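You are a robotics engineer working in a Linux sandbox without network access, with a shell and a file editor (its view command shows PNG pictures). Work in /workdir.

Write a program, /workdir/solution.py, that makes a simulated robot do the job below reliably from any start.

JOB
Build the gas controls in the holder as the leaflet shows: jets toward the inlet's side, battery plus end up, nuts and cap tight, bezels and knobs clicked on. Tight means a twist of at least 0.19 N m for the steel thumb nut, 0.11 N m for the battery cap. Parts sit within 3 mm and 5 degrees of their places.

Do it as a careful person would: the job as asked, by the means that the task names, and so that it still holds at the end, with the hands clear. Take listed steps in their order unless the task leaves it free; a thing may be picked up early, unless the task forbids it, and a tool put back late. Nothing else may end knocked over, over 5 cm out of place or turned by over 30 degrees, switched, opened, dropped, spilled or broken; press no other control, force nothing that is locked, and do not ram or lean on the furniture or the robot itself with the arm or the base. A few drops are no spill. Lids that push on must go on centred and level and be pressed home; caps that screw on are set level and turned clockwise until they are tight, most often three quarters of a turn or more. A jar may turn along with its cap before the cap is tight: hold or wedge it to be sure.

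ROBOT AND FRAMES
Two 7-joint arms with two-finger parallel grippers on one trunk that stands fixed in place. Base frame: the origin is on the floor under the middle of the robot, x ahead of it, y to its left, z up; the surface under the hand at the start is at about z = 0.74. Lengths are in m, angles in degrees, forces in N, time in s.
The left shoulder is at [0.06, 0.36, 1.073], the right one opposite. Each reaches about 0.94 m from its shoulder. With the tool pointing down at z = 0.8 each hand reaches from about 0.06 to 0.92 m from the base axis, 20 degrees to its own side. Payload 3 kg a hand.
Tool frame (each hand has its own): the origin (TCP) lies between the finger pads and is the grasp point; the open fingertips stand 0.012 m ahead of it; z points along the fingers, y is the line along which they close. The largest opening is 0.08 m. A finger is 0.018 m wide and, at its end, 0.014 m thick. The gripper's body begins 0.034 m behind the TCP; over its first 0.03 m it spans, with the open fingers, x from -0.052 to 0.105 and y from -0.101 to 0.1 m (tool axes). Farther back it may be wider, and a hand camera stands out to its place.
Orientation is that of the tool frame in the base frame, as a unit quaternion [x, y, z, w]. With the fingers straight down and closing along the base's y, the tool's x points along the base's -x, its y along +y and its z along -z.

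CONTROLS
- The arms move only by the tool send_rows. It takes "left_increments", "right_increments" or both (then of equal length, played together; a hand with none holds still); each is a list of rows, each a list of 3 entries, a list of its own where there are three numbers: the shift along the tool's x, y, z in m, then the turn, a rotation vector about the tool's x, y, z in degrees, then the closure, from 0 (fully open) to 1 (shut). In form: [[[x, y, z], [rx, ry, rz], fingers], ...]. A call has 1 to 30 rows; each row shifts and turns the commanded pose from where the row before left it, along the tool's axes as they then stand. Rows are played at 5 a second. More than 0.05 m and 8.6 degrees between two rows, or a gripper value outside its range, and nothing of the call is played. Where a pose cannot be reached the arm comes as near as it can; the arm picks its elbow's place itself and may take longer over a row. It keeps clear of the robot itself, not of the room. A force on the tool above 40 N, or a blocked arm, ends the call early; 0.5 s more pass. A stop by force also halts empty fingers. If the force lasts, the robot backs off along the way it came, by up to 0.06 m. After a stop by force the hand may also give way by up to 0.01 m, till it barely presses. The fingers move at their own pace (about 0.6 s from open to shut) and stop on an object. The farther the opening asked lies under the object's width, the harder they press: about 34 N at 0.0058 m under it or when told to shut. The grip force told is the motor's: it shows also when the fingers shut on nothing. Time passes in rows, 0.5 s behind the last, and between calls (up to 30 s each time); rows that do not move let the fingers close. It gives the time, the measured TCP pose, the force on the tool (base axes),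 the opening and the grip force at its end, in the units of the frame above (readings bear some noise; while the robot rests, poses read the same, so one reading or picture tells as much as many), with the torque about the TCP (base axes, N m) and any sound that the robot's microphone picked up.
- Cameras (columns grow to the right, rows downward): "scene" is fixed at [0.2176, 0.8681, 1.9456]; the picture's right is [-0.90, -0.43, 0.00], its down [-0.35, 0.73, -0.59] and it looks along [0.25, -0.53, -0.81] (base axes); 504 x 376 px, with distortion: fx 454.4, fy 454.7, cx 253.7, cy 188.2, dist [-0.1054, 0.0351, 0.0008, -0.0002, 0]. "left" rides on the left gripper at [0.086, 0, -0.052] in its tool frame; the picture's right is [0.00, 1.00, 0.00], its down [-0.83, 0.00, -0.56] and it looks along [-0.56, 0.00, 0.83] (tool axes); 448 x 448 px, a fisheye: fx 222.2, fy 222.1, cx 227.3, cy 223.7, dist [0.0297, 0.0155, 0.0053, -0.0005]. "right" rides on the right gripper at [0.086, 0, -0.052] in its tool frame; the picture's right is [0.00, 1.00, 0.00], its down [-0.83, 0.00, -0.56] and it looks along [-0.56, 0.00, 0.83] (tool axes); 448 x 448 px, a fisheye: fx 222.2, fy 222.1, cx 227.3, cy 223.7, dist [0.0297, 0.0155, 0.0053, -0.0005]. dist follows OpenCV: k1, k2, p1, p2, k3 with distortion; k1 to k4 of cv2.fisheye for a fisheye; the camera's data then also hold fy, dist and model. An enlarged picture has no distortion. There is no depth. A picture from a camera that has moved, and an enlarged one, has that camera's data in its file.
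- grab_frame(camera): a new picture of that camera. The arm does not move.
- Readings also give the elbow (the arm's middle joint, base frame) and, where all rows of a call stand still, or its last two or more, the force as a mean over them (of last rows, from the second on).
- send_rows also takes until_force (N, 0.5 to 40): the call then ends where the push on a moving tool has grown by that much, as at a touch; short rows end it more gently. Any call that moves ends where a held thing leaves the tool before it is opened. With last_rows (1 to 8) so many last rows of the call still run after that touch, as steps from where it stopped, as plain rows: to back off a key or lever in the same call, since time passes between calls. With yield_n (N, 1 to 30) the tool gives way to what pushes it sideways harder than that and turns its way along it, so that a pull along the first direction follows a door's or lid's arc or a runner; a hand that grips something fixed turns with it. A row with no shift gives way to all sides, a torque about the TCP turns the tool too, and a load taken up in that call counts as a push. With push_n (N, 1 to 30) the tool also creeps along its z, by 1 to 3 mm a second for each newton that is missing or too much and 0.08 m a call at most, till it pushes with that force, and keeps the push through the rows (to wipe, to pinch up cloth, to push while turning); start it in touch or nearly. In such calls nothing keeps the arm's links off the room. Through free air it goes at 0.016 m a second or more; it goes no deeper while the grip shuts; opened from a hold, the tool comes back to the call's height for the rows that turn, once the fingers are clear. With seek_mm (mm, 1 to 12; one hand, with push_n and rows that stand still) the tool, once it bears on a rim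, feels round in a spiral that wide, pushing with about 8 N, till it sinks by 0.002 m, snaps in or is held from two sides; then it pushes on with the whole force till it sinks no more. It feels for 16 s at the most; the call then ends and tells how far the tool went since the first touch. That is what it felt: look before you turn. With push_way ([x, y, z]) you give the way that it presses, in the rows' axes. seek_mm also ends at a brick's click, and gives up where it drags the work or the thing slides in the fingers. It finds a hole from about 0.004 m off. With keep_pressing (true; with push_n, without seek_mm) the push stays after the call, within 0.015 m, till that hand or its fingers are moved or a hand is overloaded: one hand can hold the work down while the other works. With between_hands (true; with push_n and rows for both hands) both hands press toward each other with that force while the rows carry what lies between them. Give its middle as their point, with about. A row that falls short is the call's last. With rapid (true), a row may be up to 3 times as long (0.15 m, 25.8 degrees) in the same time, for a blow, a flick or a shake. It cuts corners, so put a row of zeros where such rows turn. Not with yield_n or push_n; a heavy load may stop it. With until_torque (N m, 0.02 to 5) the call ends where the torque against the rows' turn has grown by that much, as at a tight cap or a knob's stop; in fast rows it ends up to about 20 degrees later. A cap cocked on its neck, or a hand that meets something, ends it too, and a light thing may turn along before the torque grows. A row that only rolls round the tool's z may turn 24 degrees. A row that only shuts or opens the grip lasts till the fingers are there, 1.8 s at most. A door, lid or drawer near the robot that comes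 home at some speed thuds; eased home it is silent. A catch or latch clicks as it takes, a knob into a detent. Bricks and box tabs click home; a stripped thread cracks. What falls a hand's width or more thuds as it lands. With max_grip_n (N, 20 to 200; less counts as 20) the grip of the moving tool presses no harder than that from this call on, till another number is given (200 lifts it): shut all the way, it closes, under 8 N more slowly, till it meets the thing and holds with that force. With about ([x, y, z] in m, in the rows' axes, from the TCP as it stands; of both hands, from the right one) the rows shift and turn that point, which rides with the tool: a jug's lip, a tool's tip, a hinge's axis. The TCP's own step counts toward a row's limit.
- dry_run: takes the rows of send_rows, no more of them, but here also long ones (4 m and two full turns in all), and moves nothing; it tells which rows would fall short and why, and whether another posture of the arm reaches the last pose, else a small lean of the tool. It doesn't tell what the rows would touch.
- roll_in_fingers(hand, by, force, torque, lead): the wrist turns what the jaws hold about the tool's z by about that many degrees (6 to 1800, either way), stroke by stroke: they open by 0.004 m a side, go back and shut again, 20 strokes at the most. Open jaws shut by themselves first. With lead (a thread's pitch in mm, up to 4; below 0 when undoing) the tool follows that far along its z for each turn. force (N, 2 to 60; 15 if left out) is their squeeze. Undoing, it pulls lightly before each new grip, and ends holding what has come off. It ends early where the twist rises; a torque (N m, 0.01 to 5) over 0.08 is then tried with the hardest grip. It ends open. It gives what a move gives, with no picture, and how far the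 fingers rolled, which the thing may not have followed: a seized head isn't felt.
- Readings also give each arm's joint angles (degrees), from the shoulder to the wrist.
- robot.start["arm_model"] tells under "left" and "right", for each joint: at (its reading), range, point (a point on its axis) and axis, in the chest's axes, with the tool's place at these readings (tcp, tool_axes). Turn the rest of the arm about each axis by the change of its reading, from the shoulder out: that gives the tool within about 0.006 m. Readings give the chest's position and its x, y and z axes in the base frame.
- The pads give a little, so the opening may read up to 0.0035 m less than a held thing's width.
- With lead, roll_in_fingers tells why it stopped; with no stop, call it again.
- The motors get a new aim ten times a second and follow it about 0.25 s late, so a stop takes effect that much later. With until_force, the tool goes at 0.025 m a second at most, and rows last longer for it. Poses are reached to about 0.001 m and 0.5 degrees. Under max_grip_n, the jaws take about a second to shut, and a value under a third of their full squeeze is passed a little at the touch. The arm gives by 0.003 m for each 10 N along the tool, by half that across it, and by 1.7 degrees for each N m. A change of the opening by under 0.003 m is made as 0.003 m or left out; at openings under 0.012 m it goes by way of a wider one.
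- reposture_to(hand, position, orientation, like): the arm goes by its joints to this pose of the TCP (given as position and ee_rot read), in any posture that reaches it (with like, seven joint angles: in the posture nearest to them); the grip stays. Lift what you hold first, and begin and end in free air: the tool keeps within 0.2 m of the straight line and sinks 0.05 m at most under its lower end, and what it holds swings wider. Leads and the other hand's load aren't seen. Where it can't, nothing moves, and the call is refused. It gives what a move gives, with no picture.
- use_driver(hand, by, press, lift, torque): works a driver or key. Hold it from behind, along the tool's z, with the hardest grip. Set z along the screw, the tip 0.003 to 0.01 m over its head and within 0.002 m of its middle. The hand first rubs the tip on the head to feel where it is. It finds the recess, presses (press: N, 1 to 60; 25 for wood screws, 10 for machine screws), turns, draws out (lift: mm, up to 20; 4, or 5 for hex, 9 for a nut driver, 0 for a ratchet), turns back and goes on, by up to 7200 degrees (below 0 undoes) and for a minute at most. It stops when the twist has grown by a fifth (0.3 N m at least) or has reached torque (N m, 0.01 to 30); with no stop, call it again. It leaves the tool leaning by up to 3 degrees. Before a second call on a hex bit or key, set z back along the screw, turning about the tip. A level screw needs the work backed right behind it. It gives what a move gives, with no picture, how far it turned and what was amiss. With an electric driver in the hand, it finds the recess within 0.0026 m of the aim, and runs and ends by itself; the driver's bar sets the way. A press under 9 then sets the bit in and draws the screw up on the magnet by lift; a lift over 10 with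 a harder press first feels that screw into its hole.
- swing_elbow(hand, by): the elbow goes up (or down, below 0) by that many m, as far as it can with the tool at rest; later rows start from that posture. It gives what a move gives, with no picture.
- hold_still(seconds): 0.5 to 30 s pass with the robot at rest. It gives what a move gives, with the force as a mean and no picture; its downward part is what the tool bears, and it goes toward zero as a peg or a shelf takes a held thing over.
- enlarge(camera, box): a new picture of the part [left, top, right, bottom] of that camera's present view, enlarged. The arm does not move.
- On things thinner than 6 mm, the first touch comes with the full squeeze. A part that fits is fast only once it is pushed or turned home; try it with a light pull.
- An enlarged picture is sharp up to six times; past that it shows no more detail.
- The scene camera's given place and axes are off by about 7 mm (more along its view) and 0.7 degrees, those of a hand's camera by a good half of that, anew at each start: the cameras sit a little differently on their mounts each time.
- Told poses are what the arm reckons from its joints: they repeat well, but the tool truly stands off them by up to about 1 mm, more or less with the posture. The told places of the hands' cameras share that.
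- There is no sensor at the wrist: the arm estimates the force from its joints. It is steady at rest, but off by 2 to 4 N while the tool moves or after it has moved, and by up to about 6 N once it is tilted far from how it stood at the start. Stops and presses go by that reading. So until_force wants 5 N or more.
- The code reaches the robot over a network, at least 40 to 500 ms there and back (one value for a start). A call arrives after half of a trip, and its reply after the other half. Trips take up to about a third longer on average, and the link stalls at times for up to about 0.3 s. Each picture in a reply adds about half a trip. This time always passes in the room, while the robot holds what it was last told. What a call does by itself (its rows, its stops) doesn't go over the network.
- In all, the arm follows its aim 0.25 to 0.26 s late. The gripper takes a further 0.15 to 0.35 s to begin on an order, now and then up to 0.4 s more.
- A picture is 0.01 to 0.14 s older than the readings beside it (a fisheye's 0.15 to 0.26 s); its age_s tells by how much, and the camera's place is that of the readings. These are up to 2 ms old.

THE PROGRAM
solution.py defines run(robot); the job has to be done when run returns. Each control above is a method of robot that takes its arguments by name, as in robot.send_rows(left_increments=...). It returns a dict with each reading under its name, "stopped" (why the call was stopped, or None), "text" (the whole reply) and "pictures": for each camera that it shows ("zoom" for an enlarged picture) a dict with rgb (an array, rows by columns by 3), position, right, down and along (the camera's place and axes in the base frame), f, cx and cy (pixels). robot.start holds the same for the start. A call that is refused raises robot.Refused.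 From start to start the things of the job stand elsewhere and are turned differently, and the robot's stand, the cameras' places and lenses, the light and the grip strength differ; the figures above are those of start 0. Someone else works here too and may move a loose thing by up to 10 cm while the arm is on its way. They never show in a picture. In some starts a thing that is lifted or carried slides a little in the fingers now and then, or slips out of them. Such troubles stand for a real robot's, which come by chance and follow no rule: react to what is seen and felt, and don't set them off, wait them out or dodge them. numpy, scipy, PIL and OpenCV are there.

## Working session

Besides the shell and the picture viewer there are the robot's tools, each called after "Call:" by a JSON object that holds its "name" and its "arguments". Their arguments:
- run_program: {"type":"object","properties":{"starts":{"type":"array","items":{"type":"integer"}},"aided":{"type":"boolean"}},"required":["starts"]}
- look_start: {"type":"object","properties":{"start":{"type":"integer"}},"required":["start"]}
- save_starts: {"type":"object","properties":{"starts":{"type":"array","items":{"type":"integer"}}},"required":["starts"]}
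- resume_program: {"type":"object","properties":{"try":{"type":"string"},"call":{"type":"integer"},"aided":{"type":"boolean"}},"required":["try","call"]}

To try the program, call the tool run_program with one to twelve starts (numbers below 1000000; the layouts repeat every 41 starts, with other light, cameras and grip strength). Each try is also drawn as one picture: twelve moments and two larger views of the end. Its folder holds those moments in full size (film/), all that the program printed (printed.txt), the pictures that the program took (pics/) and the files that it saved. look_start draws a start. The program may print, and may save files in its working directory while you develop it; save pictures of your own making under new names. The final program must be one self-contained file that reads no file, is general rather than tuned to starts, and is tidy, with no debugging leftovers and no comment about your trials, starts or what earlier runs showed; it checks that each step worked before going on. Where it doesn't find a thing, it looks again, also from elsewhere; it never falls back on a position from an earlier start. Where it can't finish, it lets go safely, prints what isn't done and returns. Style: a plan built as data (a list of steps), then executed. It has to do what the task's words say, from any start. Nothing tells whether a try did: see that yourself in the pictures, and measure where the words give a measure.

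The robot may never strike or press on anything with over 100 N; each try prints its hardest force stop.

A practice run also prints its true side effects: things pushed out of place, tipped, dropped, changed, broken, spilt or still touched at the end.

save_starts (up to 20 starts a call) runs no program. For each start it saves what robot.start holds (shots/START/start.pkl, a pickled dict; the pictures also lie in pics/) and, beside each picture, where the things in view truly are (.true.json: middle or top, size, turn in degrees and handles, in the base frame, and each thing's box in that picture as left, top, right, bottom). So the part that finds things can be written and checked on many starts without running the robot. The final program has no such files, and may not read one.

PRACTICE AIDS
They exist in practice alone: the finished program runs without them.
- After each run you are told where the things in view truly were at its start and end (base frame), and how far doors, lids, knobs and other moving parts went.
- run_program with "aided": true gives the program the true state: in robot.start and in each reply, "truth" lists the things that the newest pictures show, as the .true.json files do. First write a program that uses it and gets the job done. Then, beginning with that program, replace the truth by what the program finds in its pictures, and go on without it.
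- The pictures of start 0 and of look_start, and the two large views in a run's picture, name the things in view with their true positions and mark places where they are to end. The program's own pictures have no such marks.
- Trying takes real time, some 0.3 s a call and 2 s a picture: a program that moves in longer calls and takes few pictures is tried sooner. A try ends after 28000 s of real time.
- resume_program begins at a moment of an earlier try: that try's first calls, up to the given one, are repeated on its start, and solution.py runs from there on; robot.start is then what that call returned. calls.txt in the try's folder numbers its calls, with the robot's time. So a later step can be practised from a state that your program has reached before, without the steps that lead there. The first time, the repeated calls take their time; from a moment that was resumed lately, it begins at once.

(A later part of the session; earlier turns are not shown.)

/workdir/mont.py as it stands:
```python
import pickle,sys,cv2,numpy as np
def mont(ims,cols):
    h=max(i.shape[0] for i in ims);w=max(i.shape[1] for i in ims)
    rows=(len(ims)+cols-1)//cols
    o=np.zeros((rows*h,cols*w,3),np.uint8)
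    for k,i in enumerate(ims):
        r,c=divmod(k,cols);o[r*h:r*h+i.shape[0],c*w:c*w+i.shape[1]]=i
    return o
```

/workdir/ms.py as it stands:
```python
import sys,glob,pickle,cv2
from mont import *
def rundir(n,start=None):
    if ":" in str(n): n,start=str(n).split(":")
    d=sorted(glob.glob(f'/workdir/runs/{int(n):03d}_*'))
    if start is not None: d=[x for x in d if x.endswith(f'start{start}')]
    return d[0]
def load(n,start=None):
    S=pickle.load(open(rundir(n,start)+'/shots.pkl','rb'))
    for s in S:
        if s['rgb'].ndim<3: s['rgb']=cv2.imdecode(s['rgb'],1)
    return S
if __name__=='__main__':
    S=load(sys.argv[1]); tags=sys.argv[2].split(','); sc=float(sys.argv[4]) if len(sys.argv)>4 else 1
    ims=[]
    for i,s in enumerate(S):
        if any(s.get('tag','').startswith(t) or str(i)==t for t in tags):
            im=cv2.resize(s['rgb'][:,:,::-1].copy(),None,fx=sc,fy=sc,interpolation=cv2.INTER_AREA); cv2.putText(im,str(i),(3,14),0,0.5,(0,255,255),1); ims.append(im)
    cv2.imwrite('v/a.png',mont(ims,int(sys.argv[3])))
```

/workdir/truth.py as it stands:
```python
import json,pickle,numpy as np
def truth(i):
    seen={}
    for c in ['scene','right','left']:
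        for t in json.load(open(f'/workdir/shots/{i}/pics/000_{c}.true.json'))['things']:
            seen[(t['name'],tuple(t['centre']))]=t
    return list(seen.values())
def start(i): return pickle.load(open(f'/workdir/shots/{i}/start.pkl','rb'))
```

View /workdir/v/a.png

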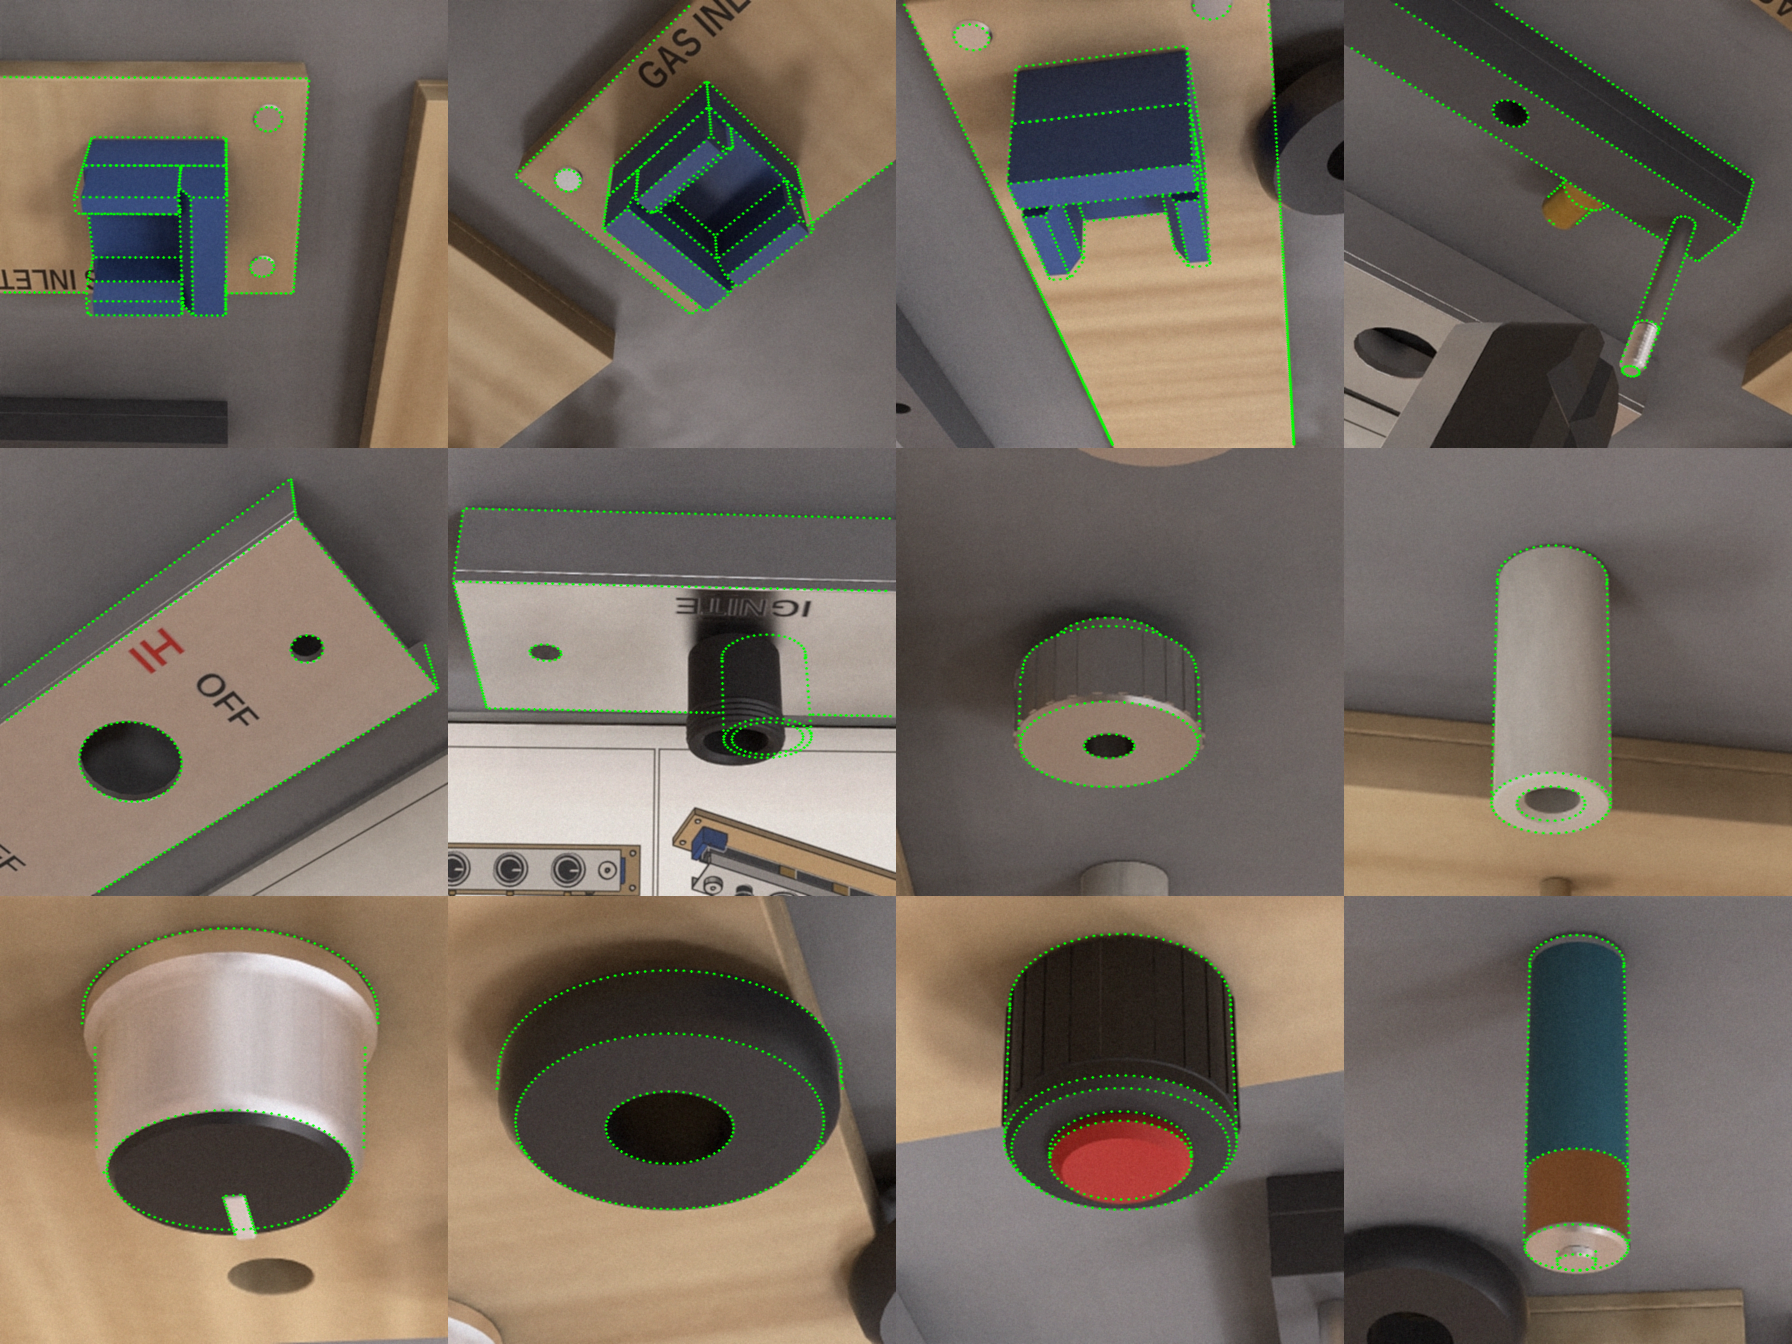

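```bash
cd /workdir && ls -la . src dev && cat build py && cat dv.py
```

```text
.:
total 100
drwxr-xr-x 10 agent agent  4096 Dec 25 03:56 .
drwxr-xr-x 22 root  root   4096 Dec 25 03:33 ..
drwxr-xr-x  2 agent agent  4096 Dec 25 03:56 __pycache__
-rwxr-xr-x  1 agent agent   113 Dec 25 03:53 build
drwxr-xr-x  2 agent agent  4096 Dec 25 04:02 dev
-rw-r--r--  1 agent agent  1023 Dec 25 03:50 dv.py
-rw-r--r--  1 agent agent   571 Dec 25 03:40 mm.py
-rw-r--r--  1 agent agent   310 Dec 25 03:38 mont.py
-rw-r--r--  1 agent agent   902 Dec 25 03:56 ms.py
drwxr-xr-x  2 agent agent  4096 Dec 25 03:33 pics
-rwxr-xr-x  1 agent agent   124 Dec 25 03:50 py
drwxr-xr-x 13 agent agent  4096 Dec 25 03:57 runs
drwxr-xr-x 32 agent agent  4096 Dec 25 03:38 shots
-rw-r--r--  1 agent agent 24087 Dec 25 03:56 solution.py
drwxr-xr-x  2 agent agent  4096 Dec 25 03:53 src
drwxr-xr-x  3 agent agent  4096 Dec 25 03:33 start0
-rw-r--r--  1 agent agent   848 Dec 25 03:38 stats.py
-rw-r--r--  1 agent agent   345 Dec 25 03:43 truth.py
drwxr-xr-x  2 agent agent  4096 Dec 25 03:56 v

dev:
total 68
drwxr-xr-x  2 agent agent 4096 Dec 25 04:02 .
drwxr-xr-x 10 agent agent 4096 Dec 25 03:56 ..
-rw-r--r--  1 agent agent  815 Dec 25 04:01 c1.py
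-rw-r--r--  1 agent agent 2343 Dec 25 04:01 c2.py
-rw-r--r--  1 agent agent 4050 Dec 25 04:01 cad.py
-rw-r--r--  1 agent agent 1893 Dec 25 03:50 cal0.py
-rw-r--r--  1 agent agent  871 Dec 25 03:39 e1.py
-rw-r--r--  1 agent agent 1805 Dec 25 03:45 e2.py
-rw-r--r--  1 agent agent 1638 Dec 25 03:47 e3.py
-rw-r--r--  1 agent agent 1877 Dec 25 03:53 e4.py
-rw-r--r--  1 agent agent 2087 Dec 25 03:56 e5.py
-rw-r--r--  1 agent agent 2657 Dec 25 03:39 lib0.py
-rw-r--r--  1 agent agent  256 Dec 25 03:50 mount0_left.npy
-rw-r--r--  1 agent agent  450 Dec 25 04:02 mounts0.pkl
-rw-r--r--  1 agent agent 3325 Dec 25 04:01 par.py
-rw-r--r--  1 agent agent  997 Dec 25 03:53 rec.py
-rw-r--r--  1 agent agent  617 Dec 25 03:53 t1.py

src:
total 32
drwxr-xr-x  2 agent agent 4096 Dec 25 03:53 .
drwxr-xr-x 10 agent agent 4096 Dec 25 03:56 ..
-rw-r--r--  1 agent agent 7058 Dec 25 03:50 10_geometry.py
-rw-r--r--  1 agent agent 6577 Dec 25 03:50 30_vision.py
-rw-r--r--  1 agent agent 7368 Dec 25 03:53 40_arm.py
#!/bin/bash
cd /workdir; cat src/*.py "$@" > solution.py; python3 -m py_compile solution.py && wc -l solution.py
#!/bin/bash
cd /workdir; export PYTHONPATH=/workdir:$PYTHONPATH OMP_NUM_THREADS=1 OPENBLAS_NUM_THREADS=1; exec python3 "$@"
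"""dev helpers: load src modules into one namespace"""
import glob,pickle,sys,os
for _f in sorted(glob.glob('/workdir/src/*.py')):
    exec(compile(open(_f).read(),_f,'exec'),globals())
from mont import mont
from ms import load
from truth import truth,start
np.set_printoptions(suppress=True,linewidth=160,precision=4)
def overlay(view,items,scale=2,crop=None):
    im=cv2.resize(view.rgb[:,:,::-1].copy(),None,fx=scale,fy=scale,interpolation=cv2.INTER_CUBIC)
    for k,(shape,at) in enumerate(items):
        p,t=view.outline(shape,at)
        if not len(p): continue
        for u in (view.project(p)+0.5)*scale-0.5:
            cv2.circle(im,(int(round(u[0]*16)),int(round(u[1]*16))),12,[(0,255,0),(255,0,255),(255,255,0),(0,0,255)][k%4],-1,cv2.LINE_AA,4)
    if crop is not None:
        shape,at=items[0]; u=(view.project(apply(at,shape.middle))+0.5)*scale
        im=cv2.getRectSubPix(im,(crop,crop),tuple(map(float,u)))
    return im
def label(im,s):
    cv2.putText(im,str(s),(3,14),0,0.5,(0,255,255),1); return im
```

```bash
cd /workdir && cat src/00* src/10_geometry.py src/30_vision.py
```

```text
import cv2
import numpy as np
from scipy import ndimage
from scipy.spatial import ConvexHull, cKDTree
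from scipy.spatial.transform import Rotation

MM = 0.001
UP = np.array([0.0, 0.0, 1.0])
TABLE = 0.74
HANDS = ("left", "right")


# ---------------------------------------------------------------- poses (4 x 4 matrices)

def pose(position=(0, 0, 0), rotation=None):
    t = np.eye(4)
    t[:3, 3] = position
    if rotation is not None:
        t[:3, :3] = rotation
    return t


def shift(x=0.0, y=0.0, z=0.0):
    return pose((x, y, z))


def turn(axis, degrees):
    """A turn about "x", "y", "z" or a unit vector."""
    axis = np.eye(3)["xyz".index(axis)] if isinstance(axis, str) else np.asarray(axis, float)
    return pose(rotation=cv2.Rodrigues(axis * np.radians(degrees))[0])


def inverse(t):
    return pose(-t[:3, :3].T @ t[:3, 3], t[:3, :3].T)


def apply(t, points):
    return np.asarray(points, float) @ t[:3, :3].T + t[:3, 3]


def unit(v):
    v = np.asarray(v, float)
    return v / np.maximum(np.linalg.norm(v, axis=-1, keepdims=True), 1e-12)


def rotation_vector(matrix):
    return Rotation.from_matrix(matrix[:3, :3]).as_rotvec()


def angle_between(a, b):
    return float(np.degrees(np.arccos(np.clip(unit(a) @ unit(b), -1, 1))))


def swing(a, b):
    """The least turn that takes direction a to direction b."""
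    axis = np.cross(a, b)
    if np.linalg.norm(axis) < 1e-9:
        axis = np.cross(a, (0.6, 0.8, 0.1))
    return turn(unit(axis), angle_between(a, b))


def about(point, rotation):
    return pose(point) @ rotation @ pose(-np.asarray(point))


def heading(v):
    return float(np.degrees(np.arctan2(v[1], v[0])))


def wrap(degrees):
    return (degrees + 180.0) % 360.0 - 180.0


def distance(a, b):
    return float(np.linalg.norm(a[:3, 3] - b[:3, 3]))


# ---------------------------------------------------------------- shapes

class Shape:
    """Convex solids that hide and collide, and the edges that a camera sees. Sizes are given in mm."""

    def __init__(self, spacing=1.5):
        self.spacing = spacing
        self.solids = []
        self.cones = []
        self.points = np.zeros((0, 3))
        self.tangents = np.zeros((0, 3))

    def solid(self, corners):
        corners = np.asarray(corners, float) * MM
        hull = ConvexHull(corners)
        self.solids.append((corners[hull.vertices], np.unique(hull.equations.round(6), axis=0)))
        return self

    def edge(self, points, tangents):
        self.points = np.vstack([self.points, points * MM])
        self.tangents = np.vstack([self.tangents, unit(tangents)])
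        return self

    def line(self, *corners):
        for a, b in zip(np.array(corners[:-1], float), np.array(corners[1:], float)):
            n = max(1, round(np.linalg.norm(b - a) / self.spacing))
            self.edge(a + np.outer((np.arange(n) + 0.5) / n, b - a), np.tile(b - a, (n, 1)))
        return self

    def ring(self, radius, z, frame=np.eye(4), arc=(0, 360)):
        n = max(16, round(np.radians(arc[1] - arc[0]) * radius / self.spacing))
        a = np.radians(arc[0] + (np.arange(n) + 0.5) / n * (arc[1] - arc[0]))
        points = np.c_[radius * np.cos(a), radius * np.sin(a), np.full(n, z)]
        return self.edge(apply(frame, points), np.c_[-np.sin(a), np.cos(a), 0 * a] @ frame[:3, :3].T)

    def prism(self, outline, axis, low, high, edges=True):
        """A convex outline drawn out along axis 0, 1 or 2."""
        ends = [np.insert(np.array(outline, float), axis, level, axis=1) for level in (low, high)]
        if edges:
            for end in ends:
                self.line(*end, end[0])
            for a, b in zip(*ends):
                self.line(a, b)
        return self.solid(np.vstack(ends))

    def box(self, x, y, z, edges=True):
        return self.prism([(x[0], y[0]), (x[1], y[0]), (x[1], y[1]), (x[0], y[1])], 2, *z, edges)

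    def lathe(self, profile, frame=np.eye(4), rings=None):
        """A convex solid of revolution from (radius, z) pairs; rings lists the pairs that show as edges."""
        a = np.radians(np.arange(0, 360, 18))
        self.solid(apply(frame, [(r * c, r * s, z) for r, z in profile for c, s in zip(np.cos(a), np.sin(a))]))
        for i in range(len(profile)) if rings is None else rings:
            self.ring(*profile[i], frame)
        for (r0, z0), (r1, z1) in zip(profile, profile[1:]):
            n = int(abs(z1 - z0) / self.spacing)
            for k in (np.arange(n) + 0.5) / max(n, 1):
                centre = apply(frame, (0, 0, z0 + k * (z1 - z0))) * MM
                self.cones.append([*centre, *frame[:3, 2], (r0 + k * (r1 - r0)) * MM, (r1 - r0) / (z1 - z0)])
        return self

    def done(self):
        most = max(len(planes) for _, planes in self.solids)
        self.planes = np.array([np.vstack([p] + [p[:1]] * (most - len(p))) for _, p in self.solids])
        self.corners = np.vstack([corners for corners, _ in self.solids])
        self.cones = np.array(self.cones).reshape(-1, 8)
        self.middle = (self.corners.min(0) + self.corners.max(0)) / 2
        self.radius = np.linalg.norm(self.corners - self.middle, axis=1).max()
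        return self

    def depth(self, points):
        """About how far each point lies outside the shape (below zero inside)."""
        return (self.planes[..., :3] @ points.T + self.planes[..., 3:]).max(1).min(0)

    def hides(self, points, eye, margin=-0.15 * MM):
        start = (self.planes[..., :3] @ points.T + self.planes[..., 3:] - margin).astype(np.float32)
        end = (self.planes[..., :3] @ eye + self.planes[..., 3] - margin).astype(np.float32)[..., None]
        with np.errstate(divide="ignore", invalid="ignore"):
            crossing = start / (start - end)
        enter = np.where(start > 0, np.where(end > 0, 2, crossing), 0).max(1)
        leave = np.where(end > 0, np.where(start > 0, -1, crossing), 1).min(1)
        return (enter < leave).any(0)

    def edges_from(self, eye, every=1):
        """The points and tangents of the edges and outlines that are seen from eye."""
        points, tangents = [self.points[::every]], [self.tangents[::every]]
        if len(self.cones):
            cones = self.cones[::every]
            centre, axis, radius, slope = cones[:, :3], cones[:, 3:6], cones[:, 6:7], cones[:, 7:8]
            height = ((eye - centre) * axis).sum(1, keepdims=True)
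            out = eye - centre - height * axis
            cos = (radius + slope * height) / np.maximum(np.linalg.norm(out, axis=1, keepdims=True), 1e-9)
            seen = np.abs(cos[:, 0]) < 0.98
            sin = np.sqrt(1 - np.clip(cos, -1, 1) ** 2)
            for side in (-1, 1):
                spoke = cos * unit(out) + side * sin * np.cross(axis, unit(out))
                points.append((centre + radius * spoke)[seen])
                tangents.append(unit(axis + slope * spoke)[seen])
        points, tangents = np.vstack(points), np.vstack(tangents)
        seen = ~self.hides(points, eye) & (np.abs((tangents * unit(eye - points)).sum(1)) < 0.97)
        return points[seen], tangents[seen]


# ---------------------------------------------------------------- pictures, and shapes fitted to their edges

def sample(image, uv):
    """The image at the pixels uv (..., 2)."""
    flat = np.asarray(uv, np.float32).reshape(-1, 2)
    count = len(flat)
    grid = np.resize(flat, (count // 1024 + 1, 1024, 2)) if count else np.zeros((1, 1, 2), np.float32)
    out = cv2.remap(image, grid, None, cv2.INTER_LINEAR, borderMode=cv2.BORDER_REPLICATE)
    return out.reshape(-1, *image.shape[2:])[:count].reshape(*np.shape(uv)[:-1], *image.shape[2:])


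class View:
    """An enlarged picture with its camera's pose; blockers are (shape, pose) pairs that stand in its way."""

    def __init__(self, picture, mount=np.eye(4), blockers=()):
        self.rgb = picture["rgb"]
        axes = Rotation.from_matrix(np.array([picture[k] for k in ("right", "down", "along")]).T).as_matrix()
        self.told = pose(picture["position"], axes)
        self.camera = self.told @ mount
        self.f, self.centre = picture["f"], np.array([picture["cx"], picture["cy"]])
        self.blockers = list(blockers)
        self.smooth = cv2.GaussianBlur(self.rgb.astype(np.float32), (0, 0), 1.0)
        self.dx = cv2.Scharr(self.smooth, -1, 1, 0, scale=1 / 32)
        self.dy = cv2.Scharr(self.smooth, -1, 0, 1, scale=1 / 32)
        self.noise = float(np.median(np.linalg.norm(self.dx[::3, ::3], axis=2)))

    @property
    def eye(self):
        return self.camera[:3, 3]

    def project(self, points):
        local = (np.asarray(points) - self.eye) @ self.camera[:3, :3]
        return local[..., :2] / np.maximum(local[..., 2:], 1e-3) * self.f + self.centre

    def rays(self, uv):
        flat = (np.asarray(uv, float) - self.centre) / self.f
        return unit(np.concatenate([flat, np.ones_like(flat[..., :1])], -1) @ self.camera[:3, :3].T)

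    def on_level(self, uv, z):
        rays = self.rays(uv)
        return self.eye + rays * (z - self.eye[2]) / rays[..., 2:]

    def shows(self, points, border=3, blockers=()):
        """Which points lie in the picture and behind no blocker."""
        uv = self.project(points)
        seen = ((uv > border) & (uv < np.array(self.rgb.shape[1::-1]) - 1 - border)).all(-1)
        for shape, at, margin in [*self.blockers, *blockers]:
            if seen.any():
                back = inverse(at)
                seen[seen] = ~shape.hides(apply(back, points[seen]), apply(back, self.eye), margin)
        return seen

    def outline(self, shape, at, every=1, blockers=()):
        """The shape's visible edge points and their tangents, in the base frame."""
        points, tangents = shape.edges_from(apply(inverse(at), self.eye), every)
        points, tangents = apply(at, points), tangents @ at[:3, :3].T
        seen = self.shows(points, blockers=blockers)
        return points[seen], tangents[seen]

    def normals(self, points, tangents):
        """Pixels, edge normals in the picture, and the pixels along them that a shift of one metre gives."""
        local = (points - self.eye) @ self.camera[:3, :3]
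        uv = local[:, :2] / local[:, 2:] * self.f + self.centre
        along = unit(self.project(points + 1e-4 * tangents) - uv)
        normal = np.c_[-along[:, 1], along[:, 0]]
        slope = np.c_[normal, -(normal * local[:, :2]).sum(1) / local[:, 2]] * self.f / local[:, 2:]
        return uv, normal, slope @ self.camera[:3, :3].T

    def nearest_edges(self, uv, normal, sigma):
        """How far along its normal each point is from an edge of the picture, and the trust in that."""
        steps = np.arange(-np.ceil(2.5 * sigma) - 1, np.ceil(2.5 * sigma) + 2)
        line = uv[:, None] + steps[:, None] * normal[:, None]
        dx, dy = sample(self.dx, line), sample(self.dy, line)
        nx, ny = normal[:, :1, None].astype(np.float32), normal[:, 1:, None].astype(np.float32)
        across = np.sqrt(((dx * nx + dy * ny) ** 2).sum(2))
        aslant = ((dy * nx - dx * ny) ** 2).sum(2)[:, 1:-1]
        before, here, after = across[:, :-2], across[:, 1:-1], across[:, 2:]
        peak = (here > before) & (here >= after)
        where = steps[1:-1] + np.where(peak, (after - before) / (2 * (2 * here - before - after) + 1e-6), 0)
        clear = np.maximum(here - 1.5 * self.noise, 0)
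        weight = peak * clear / (clear + 2.0) * (here ** 2 / (here ** 2 + aslant + 1e-6)) ** 4
        weight = weight * np.exp(-0.5 * (where / sigma) ** 2)
        total = weight.sum(1)
        return (weight * where).sum(1) / (total + 1e-9), np.minimum(total, weight.max(1) * 1.5)


def stepped(at, centre, step):
    """The pose after a small shift and turn about centre."""
    return pose(step[:3]) @ about(centre, pose(rotation=cv2.Rodrigues(step[3:].copy())[0])) @ at


def fit(shape, at, views, widths=(2.0, 1.0, 0.5, 0.25), free=(0, 1, 2, 3, 4, 5), every=1, blockers=(), rounds=3):
    """Move a shape till its edges lie on those of the pictures. widths: how far to look, in mm, stage by stage.

    free lists the shifts (0 to 2) and turns (3 to 5) along the base's axes that may change.
    Gives the pose and the share of the edges that were found.
    """
    free, support = list(free), 0.0
    for width in widths:
        back = inverse(at)
        outlines = [view.outline(shape, at, every, blockers) for view in views]
        outlines = [(view, apply(back, p), t @ back[:3, :3].T) for view, (p, t) in zip(views, outlines) if len(p)]
        if not outlines:
            return at, 0.0
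        for _ in range(rounds):
            centre = apply(at, shape.middle)
            rows, offsets, weights = [], [], []
            for view, points, tangents in outlines:
                points = apply(at, points)
                uv, normal, slope = view.normals(points, tangents @ at[:3, :3].T)
                scale = np.median(np.linalg.norm(slope, axis=1))
                offset, weight = view.nearest_edges(uv, normal, max(width * MM * scale, 1.0))
                rows.append(np.c_[slope, np.cross(points - centre, slope)] / scale)
                offsets.append(offset / scale)
                weights.append(weight)
            rows, offsets, weights = np.vstack(rows)[:, free], np.concatenate(offsets), np.concatenate(weights)
            damping = np.array([1.0] * 3 + [min(shape.radius, 0.015) ** 2] * 3)[free] * 0.002 * (weights.sum() + 1)
            step = np.zeros(6)
            step[free] = np.linalg.solve(rows.T * weights @ rows + np.diag(damping), rows.T * weights @ offsets)
            at = stepped(at, centre, step)
            support = float(weights.mean())
    return at, supportcat: 'src/00*': No such file or directory
```

```bash
cd /workdir && cat src/40_arm.py dev/rec.py dev/e4.py dev/e5.py
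```

```text
# ---------------------------------------------------------------- an arm with its hand and camera

DOWN = turn("y", 180)
CAMERA = shift(0.0864, 0, -0.052) @ turn("z", 90) @ turn("x", -34.21)
OPEN = 0.08


class Trouble(Exception):
    """A step did not go as planned."""


def twist_and_swing(t):
    """A tool's orientation as a turn about the vertical (degrees) and then a lean (rotation vector)."""
    lean = swing(-UP, t[:3, 2])
    return heading(-(lean[:3, :3].T @ t[:3, 0])), rotation_vector(lean)


class Kinematics:
    """The arm's joints, for judging many poses at once."""

    def __init__(self, start, hand):
        model = start["arm_model"][hand]
        chest = pose(start["chest position"], np.array(start["chest axes"]).T)
        self.zero = np.radians(model["at"])
        self.limits = np.radians(model["range"])
        self.points = apply(chest, model["point"])
        self.axes = unit(np.array(model["axis"]) @ chest[:3, :3].T)
        self.tool = chest @ pose(model["tcp"], np.array(model["tool_axes"]).T)
        self.shoulder = self.points[0]
        self.side = self.axes[0, 2]

    def forward(self, q):
        """Tool poses, and each joint's point and axis, for joint angles q (n, 7)."""
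        t = np.tile(np.eye(4), (len(q), 1, 1))
        points, axes = [], []
        for j in range(7):
            points.append(t[:, :3, :3] @ self.points[j] + t[:, :3, 3])
            axes.append(t[:, :3, :3] @ self.axes[j])
            step = np.tile(np.eye(4), (len(q), 1, 1))
            step[:, :3, :3] = Rotation.from_rotvec(np.outer(q[:, j] - self.zero[j], self.axes[j])).as_matrix()
            step[:, :3, 3] = self.points[j] - step[:, :3, :3] @ self.points[j]
            t = t @ step
        return t @ self.tool, np.stack(points, 1), np.stack(axes, 1)

    def solve(self, goals):
        """Elbow-up joint angles for the poses, and whether they reach them within the joints' ranges."""
        goals = np.asarray(goals)
        out = goals[:, :3, 3] - self.shoulder
        q = np.tile(np.radians([0, 10, 0, 105, 0, 65, 0.0]), (len(goals), 1))
        q[:, 0] = self.side * np.arctan2(out[:, 1], out[:, 0])
        q[:, 6] = q[:, 0] - self.side * np.arctan2(-goals[:, 1, 1], goals[:, 0, 1]) - self.side * np.pi / 2
        rest = np.array([0, 0, 0.3, 0, 0, 0, 0])
        for _ in range(30):
            t, points, axes = self.forward(q)
            turns = Rotation.from_matrix(goals[:, :3, :3] @ t[:, :3, :3].transpose(0, 2, 1)).as_rotvec()
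            error = np.c_[goals[:, :3, 3] - t[:, :3, 3], 0.3 * turns]
            jacobian = np.concatenate([np.cross(axes, t[:, None, :3, 3] - points), 0.3 * axes], 2)
            normal = jacobian @ jacobian.transpose(0, 2, 1) + np.diag(1e-4 + rest ** 2)
            step = np.linalg.solve(normal, jacobian @ error[..., None] - (rest ** 2 * q)[..., None])[..., 0]
            q = q + step / np.maximum(np.abs(step).max(1, keepdims=True) / 0.5, 1)
            q[:, 3] = np.maximum(q[:, 3], np.radians(31))
        middle = self.limits[6].mean()
        q[:, 6] = (q[:, 6] - middle + np.pi) % (2 * np.pi) - np.pi + middle
        inside = ((q > self.limits[:, 0] + 0.06) & (q < self.limits[:, 1] - 0.06)).all(1)
        return q, inside & (np.linalg.norm(error, axis=1) < 0.5 * MM)


class Arm:
    """Moves one hand, keeps track of its commanded pose and takes its pictures."""

    def __init__(self, robot, hand):
        self.robot, self.hand = robot, hand
        self.kinematics = Kinematics(robot.start, hand)
        self.lens = robot.start["pictures"][hand]
        self.mount = np.eye(4)
        self.aim = View(self.lens).told @ inverse(CAMERA)
        self.reply = robot.start
        self.opening = OPEN

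    def read(self, name):
        return np.array(self.reply[f"{self.hand}_{name}"], float)

    @property
    def measured(self):
        return pose(self.read("position"), Rotation.from_quat(self.read("ee_rot")).as_matrix())

    @property
    def gap(self):
        return float(self.read("finger_gap"))

    def rows(self, poses):
        rows, last = [], self.aim
        for t in poses:
            step = inverse(last) @ t
            closure = float(np.clip(1 - self.opening / OPEN, 0, 1))
            rows.append([step[:3, 3].tolist(), np.degrees(rotation_vector(step)).tolist(), closure])
            last = t
        return {f"{self.hand}_increments": rows}

    def follow(self, poses, **options):
        """Play the poses as rows. Gives the reason of a stop, or None."""
        for first in range(0, len(poses), 30):
            batch = poses[first:first + 30]
            self.reply = self.robot.send_rows(**self.rows(batch), **options)
            self.aim = batch[-1]
            astray = distance(self.aim, self.measured) > 4 * MM
            if self.reply["stopped"] or "push_n" in options or astray and "is now the measured" in self.reply["text"]:
                self.aim = self.measured
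            if self.reply["stopped"]:
                return self.reply["stopped"]
        return None

    def path(self, goals, step=0.04, degrees=8.0):
        """Poses from the commanded one through the goals, turning the way round that the wrist allows."""
        q, _ = self.kinematics.solve([self.aim, *goals])
        q[0] = np.radians(self.read("joint angles"))
        wrist = np.degrees(q[:, 0] - q[:, 6]) * self.kinematics.side
        poses = []
        for a, b, expected in zip([self.aim, *goals], goals, np.diff(wrist)):
            (twist, lean), (twist_b, lean_b) = twist_and_swing(a), twist_and_swing(b)
            by = expected + wrap(twist_b - twist - expected)
            sweep = abs(by) + np.degrees(np.linalg.norm(lean_b - lean))
            count = int(max(1, np.ceil(distance(a, b) / step), np.ceil(sweep / degrees)))
            for k in np.arange(1, count + 1) / count:
                leaning = pose(a[:3, 3] + k * (b[:3, 3] - a[:3, 3]), cv2.Rodrigues(lean + k * (lean_b - lean))[0])
                poses.append(leaning @ turn("z", twist + k * by) @ DOWN)
        return poses

    def move(self, *goals, step=0.04, degrees=8.0):
        """Go through the goals in free air and come to rest."""
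        poses = self.path(goals, step, degrees)
        stopped = self.follow(poses + poses[-1:] * 2)
        if stopped or distance(self.measured, goals[-1]) > 4 * MM:
            self.aim = self.measured
            raise Trouble(f"the {self.hand} hand did not get there ({stopped or 'out of reach'})")

    def set_opening(self, opening):
        self.opening = opening
        self.follow([self.aim] * 3)

    def look(self, point, half, blockers=()):
        """An enlarged picture that spans half metres to each side of the point."""
        local = apply(inverse(self.aim @ CAMERA @ self.mount), point)
        flat = (local[:2] + [[-half, 0], [half, 0]]) / max(local[2], 0.02)
        reach = np.maximum(np.linalg.norm(flat, axis=1, keepdims=True), 1e-9)
        angle = np.arctan(reach)
        bent = angle * np.polyval([*self.lens["dist"][::-1], 1], angle ** 2)
        (left, a), (right, b) = flat / reach * bent * self.lens["f"] + (self.lens["cx"], self.lens["cy"])
        box = np.clip([left, (a + b) / 2 - 8, right, (a + b) / 2 + 8], 0, self.lens["rgb"].shape[0] - 1)
        picture = self.robot.enlarge(camera=self.hand, box=box.tolist())["pictures"]["zoom"]
        return View(picture, self.mount, blockers)


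import pickle
class Rec:
    """dev: records all pictures"""
    def __init__(s,robot):
        s._r=robot; s.shots=[]; s.tag=''; s.last=dict(robot.start); s.start=robot.start; s.Refused=robot.Refused; s.truth={}
        s.note(robot.start)
    def note(s,r):
        for t in r.get('truth',[]) or []: s.truth[(t['name'],tuple(t['centre']))]=t
    def __getattr__(s,name):
        f=getattr(s._r,name)
        def call(**k):
            r=f(**k); s.note(r)
            if 't' in r: s.last=r
            for p in r.get('pictures',{}).values():
                h=k.get('camera'); d=dict(p); d.update(tag=s.tag,hand=h,q=s.last.get(f'{h}_joint angles'),tcp=s.last.get(f'{h}_position'),gap=s.last.get(f'{h}_finger_gap'),box=k.get('box'))
                d['rgb']=cv2.imencode('.png',p['rgb'])[1]
                s.shots.append(d)
            return r
        return call
    def save(s):
        pickle.dump(s.shots,open('shots.pkl','wb')); pickle.dump(list(s.truth.values()),open('truth.pkl','wb'))
def sight(target,yaw,lean,ang,dist):
    R=turn('z',yaw)@turn('y',-lean)@DOWN
    d=R[:3,:3]@np.array([-np.sin(np.radians(ang)),0,np.cos(np.radians(ang))])
    return pose(np.array(target)-d*dist-R[:3,:3]@CAMERA[:3,3])@R
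def run(robot):
    robot=Rec(robot)
    A={h:Arm(robot,h) for h in HANDS}
    park={h:pose((0.3,s*0.5,1.1))@DOWN for h,s in zip(HANDS,(1,-1))}
    A['right'].move(park['right'])
    def look(a,P,half,tag):
        robot.tag=tag; v=a.look(P,half); robot.shots[-1]['aim']=a.aim; robot.shots[-1]['P']=P; return v
    blue=[]
    for h,ys in (('left',(0.21,0.55)),('right',(-0.13,-0.47))):
        a=A[h]
        for y in ys:
            for x in (0.49,0.81):
                for k,(cx,cy) in enumerate(((min(x,0.68),y),(x-0.19 if x<0.6 else 0.5,y+(0.06 if y>0 else -0.06)))):
                    a.move(pose((cx+0.0864,cy,1.07))@DOWN)
                    v=look(a,(x,y,TABLE),0.2,f'tile {x} {y} {k}')
                    c=v.smooth; m=(c[...,2]>1.5*c[...,0]+10)&(c[...,2]>1.35*c[...,1])
                    if k==0 and m.sum()>50: blue.append(v.on_level(np.argwhere(m)[:,::-1],0.775))
                    for t in list(robot.truth.values()):
                        P=t['centre']
                        if abs(P[0]-x)<=0.16+(x<0.6)*0.02*(P[0]<x) and abs(P[1]-y)<=0.17 and t['size'][0]<0.1:
                            look(a,P,0.05,f"part {t['name']} {k}")
        B=np.vstack(blue); ymax=np.percentile(B[:,1],99) if h=='left' else np.percentile(B[:,1],1)
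        seat=np.median(B[abs(B[:,1]-ymax)<0.06],0); s=1 if h=='left' else -1
        for yaw,lean,ang,dist in ((0,0,0,0.24),(0,25,34,0.24),(0,-25,25,0.24),(-70*s,0,34,0.24),(-140*s,0,25,0.24),(70*s,0,30,0.24)):
            try:
                a.move(sight(seat,yaw,lean,ang,dist)); look(a,seat,0.055,'seat')
            except Trouble as e: print(e,yaw,lean)
        a.move(park[h])
    robot.save()
def sight(target,yaw,lean,ang,dist):
    R=turn('z',yaw)@turn('y',-lean)@DOWN
    d=R[:3,:3]@np.array([-np.sin(np.radians(ang)),0,np.cos(np.radians(ang))])
    return pose(np.array(target)-d*dist-R[:3,:3]@CAMERA[:3,3])@R
JOBS={0.75:dict(left=[('nut',(0.673,0.557,0.747),0.02),('spacer',(0.748,0.559,0.758),0.026),('stripL',(0.852,0.26,0.755),0.055),('seat',(0.64,0.258,0.77),0.05),('manL',(0.742,0.24,0.775),0.05)],
   right=[('knob',(0.695,-0.196,0.767),0.03),('bezel',(0.626,-0.277,0.761),0.032),('bezelT',(0.584,-0.202,0.751),0.032),('cap',(0.757,-0.137,0.767),0.025),('battery',(0.474,-0.168,0.765),0.032),('stripR',(0.848,-0.005,0.762),0.055),('seat',(0.64,-0.068,0.77),0.05),('manR',(0.737,-0.03,0.775),0.05)]),
 0.752:dict(left=[('valve',(0.568,0.115,0.752),0.05),('nut',(0.69,0.148,0.752),0.02)],right=[('cap',(0.83,-0.335,0.752),0.04)]),
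 0.691:dict(left=[],right=[]),0.751:dict(left=[],right=[])}
def run(robot):
    robot=Rec(robot)
    T=list(robot.truth.values())
    job=JOBS[T[0]['centre'][0]]
    for t in T:
        if 'knob' in t['name'] and t['tilt']>80: job['right'].append(('knob',t['centre'],0.03))
    A={h:Arm(robot,h) for h in HANDS}
    park={h:pose((0.3,s*0.5,1.1))@DOWN for h,s in zip(HANDS,(1,-1))}
    A['right'].move(park['right'])
    for h in HANDS:
        a=A[h]; s=1 if h=='left' else -1
        for name,P,half in job[h]:
            far=P[0]>0.78; n=0
            for yaw,lean,ang in ((0,-20,22),(0,25,34),(-80,25,30),(-150,20,30),(70,25,30),(-40,0,34),(40,0,34),(0,0,10)):
                G=sight(P,yaw*s,lean,ang,0.22 if not far else 0.25)
                q,ok=a.kinematics.solve([G])
                if not ok[0] or n>=5 or (far and abs(yaw)>45 and abs(P[1]-0.12)<0.3) or G[2,3]<0.83: continue
                try:
                    up=a.aim.copy(); up[2,3]=max(up[2,3],0.93); G2=G.copy(); G2[2,3]=max(G[2,3],0.93)
                    a.move(up,G2,G); robot.tag=name; a.look(P,half); robot.shots[-1]['P']=P; n+=1
                except Trouble as e: print(e,name,yaw,lean)
        a.move(pose(a.aim[:3,3]+0.1*UP)@DOWN,park[h])
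    robot.save()
```

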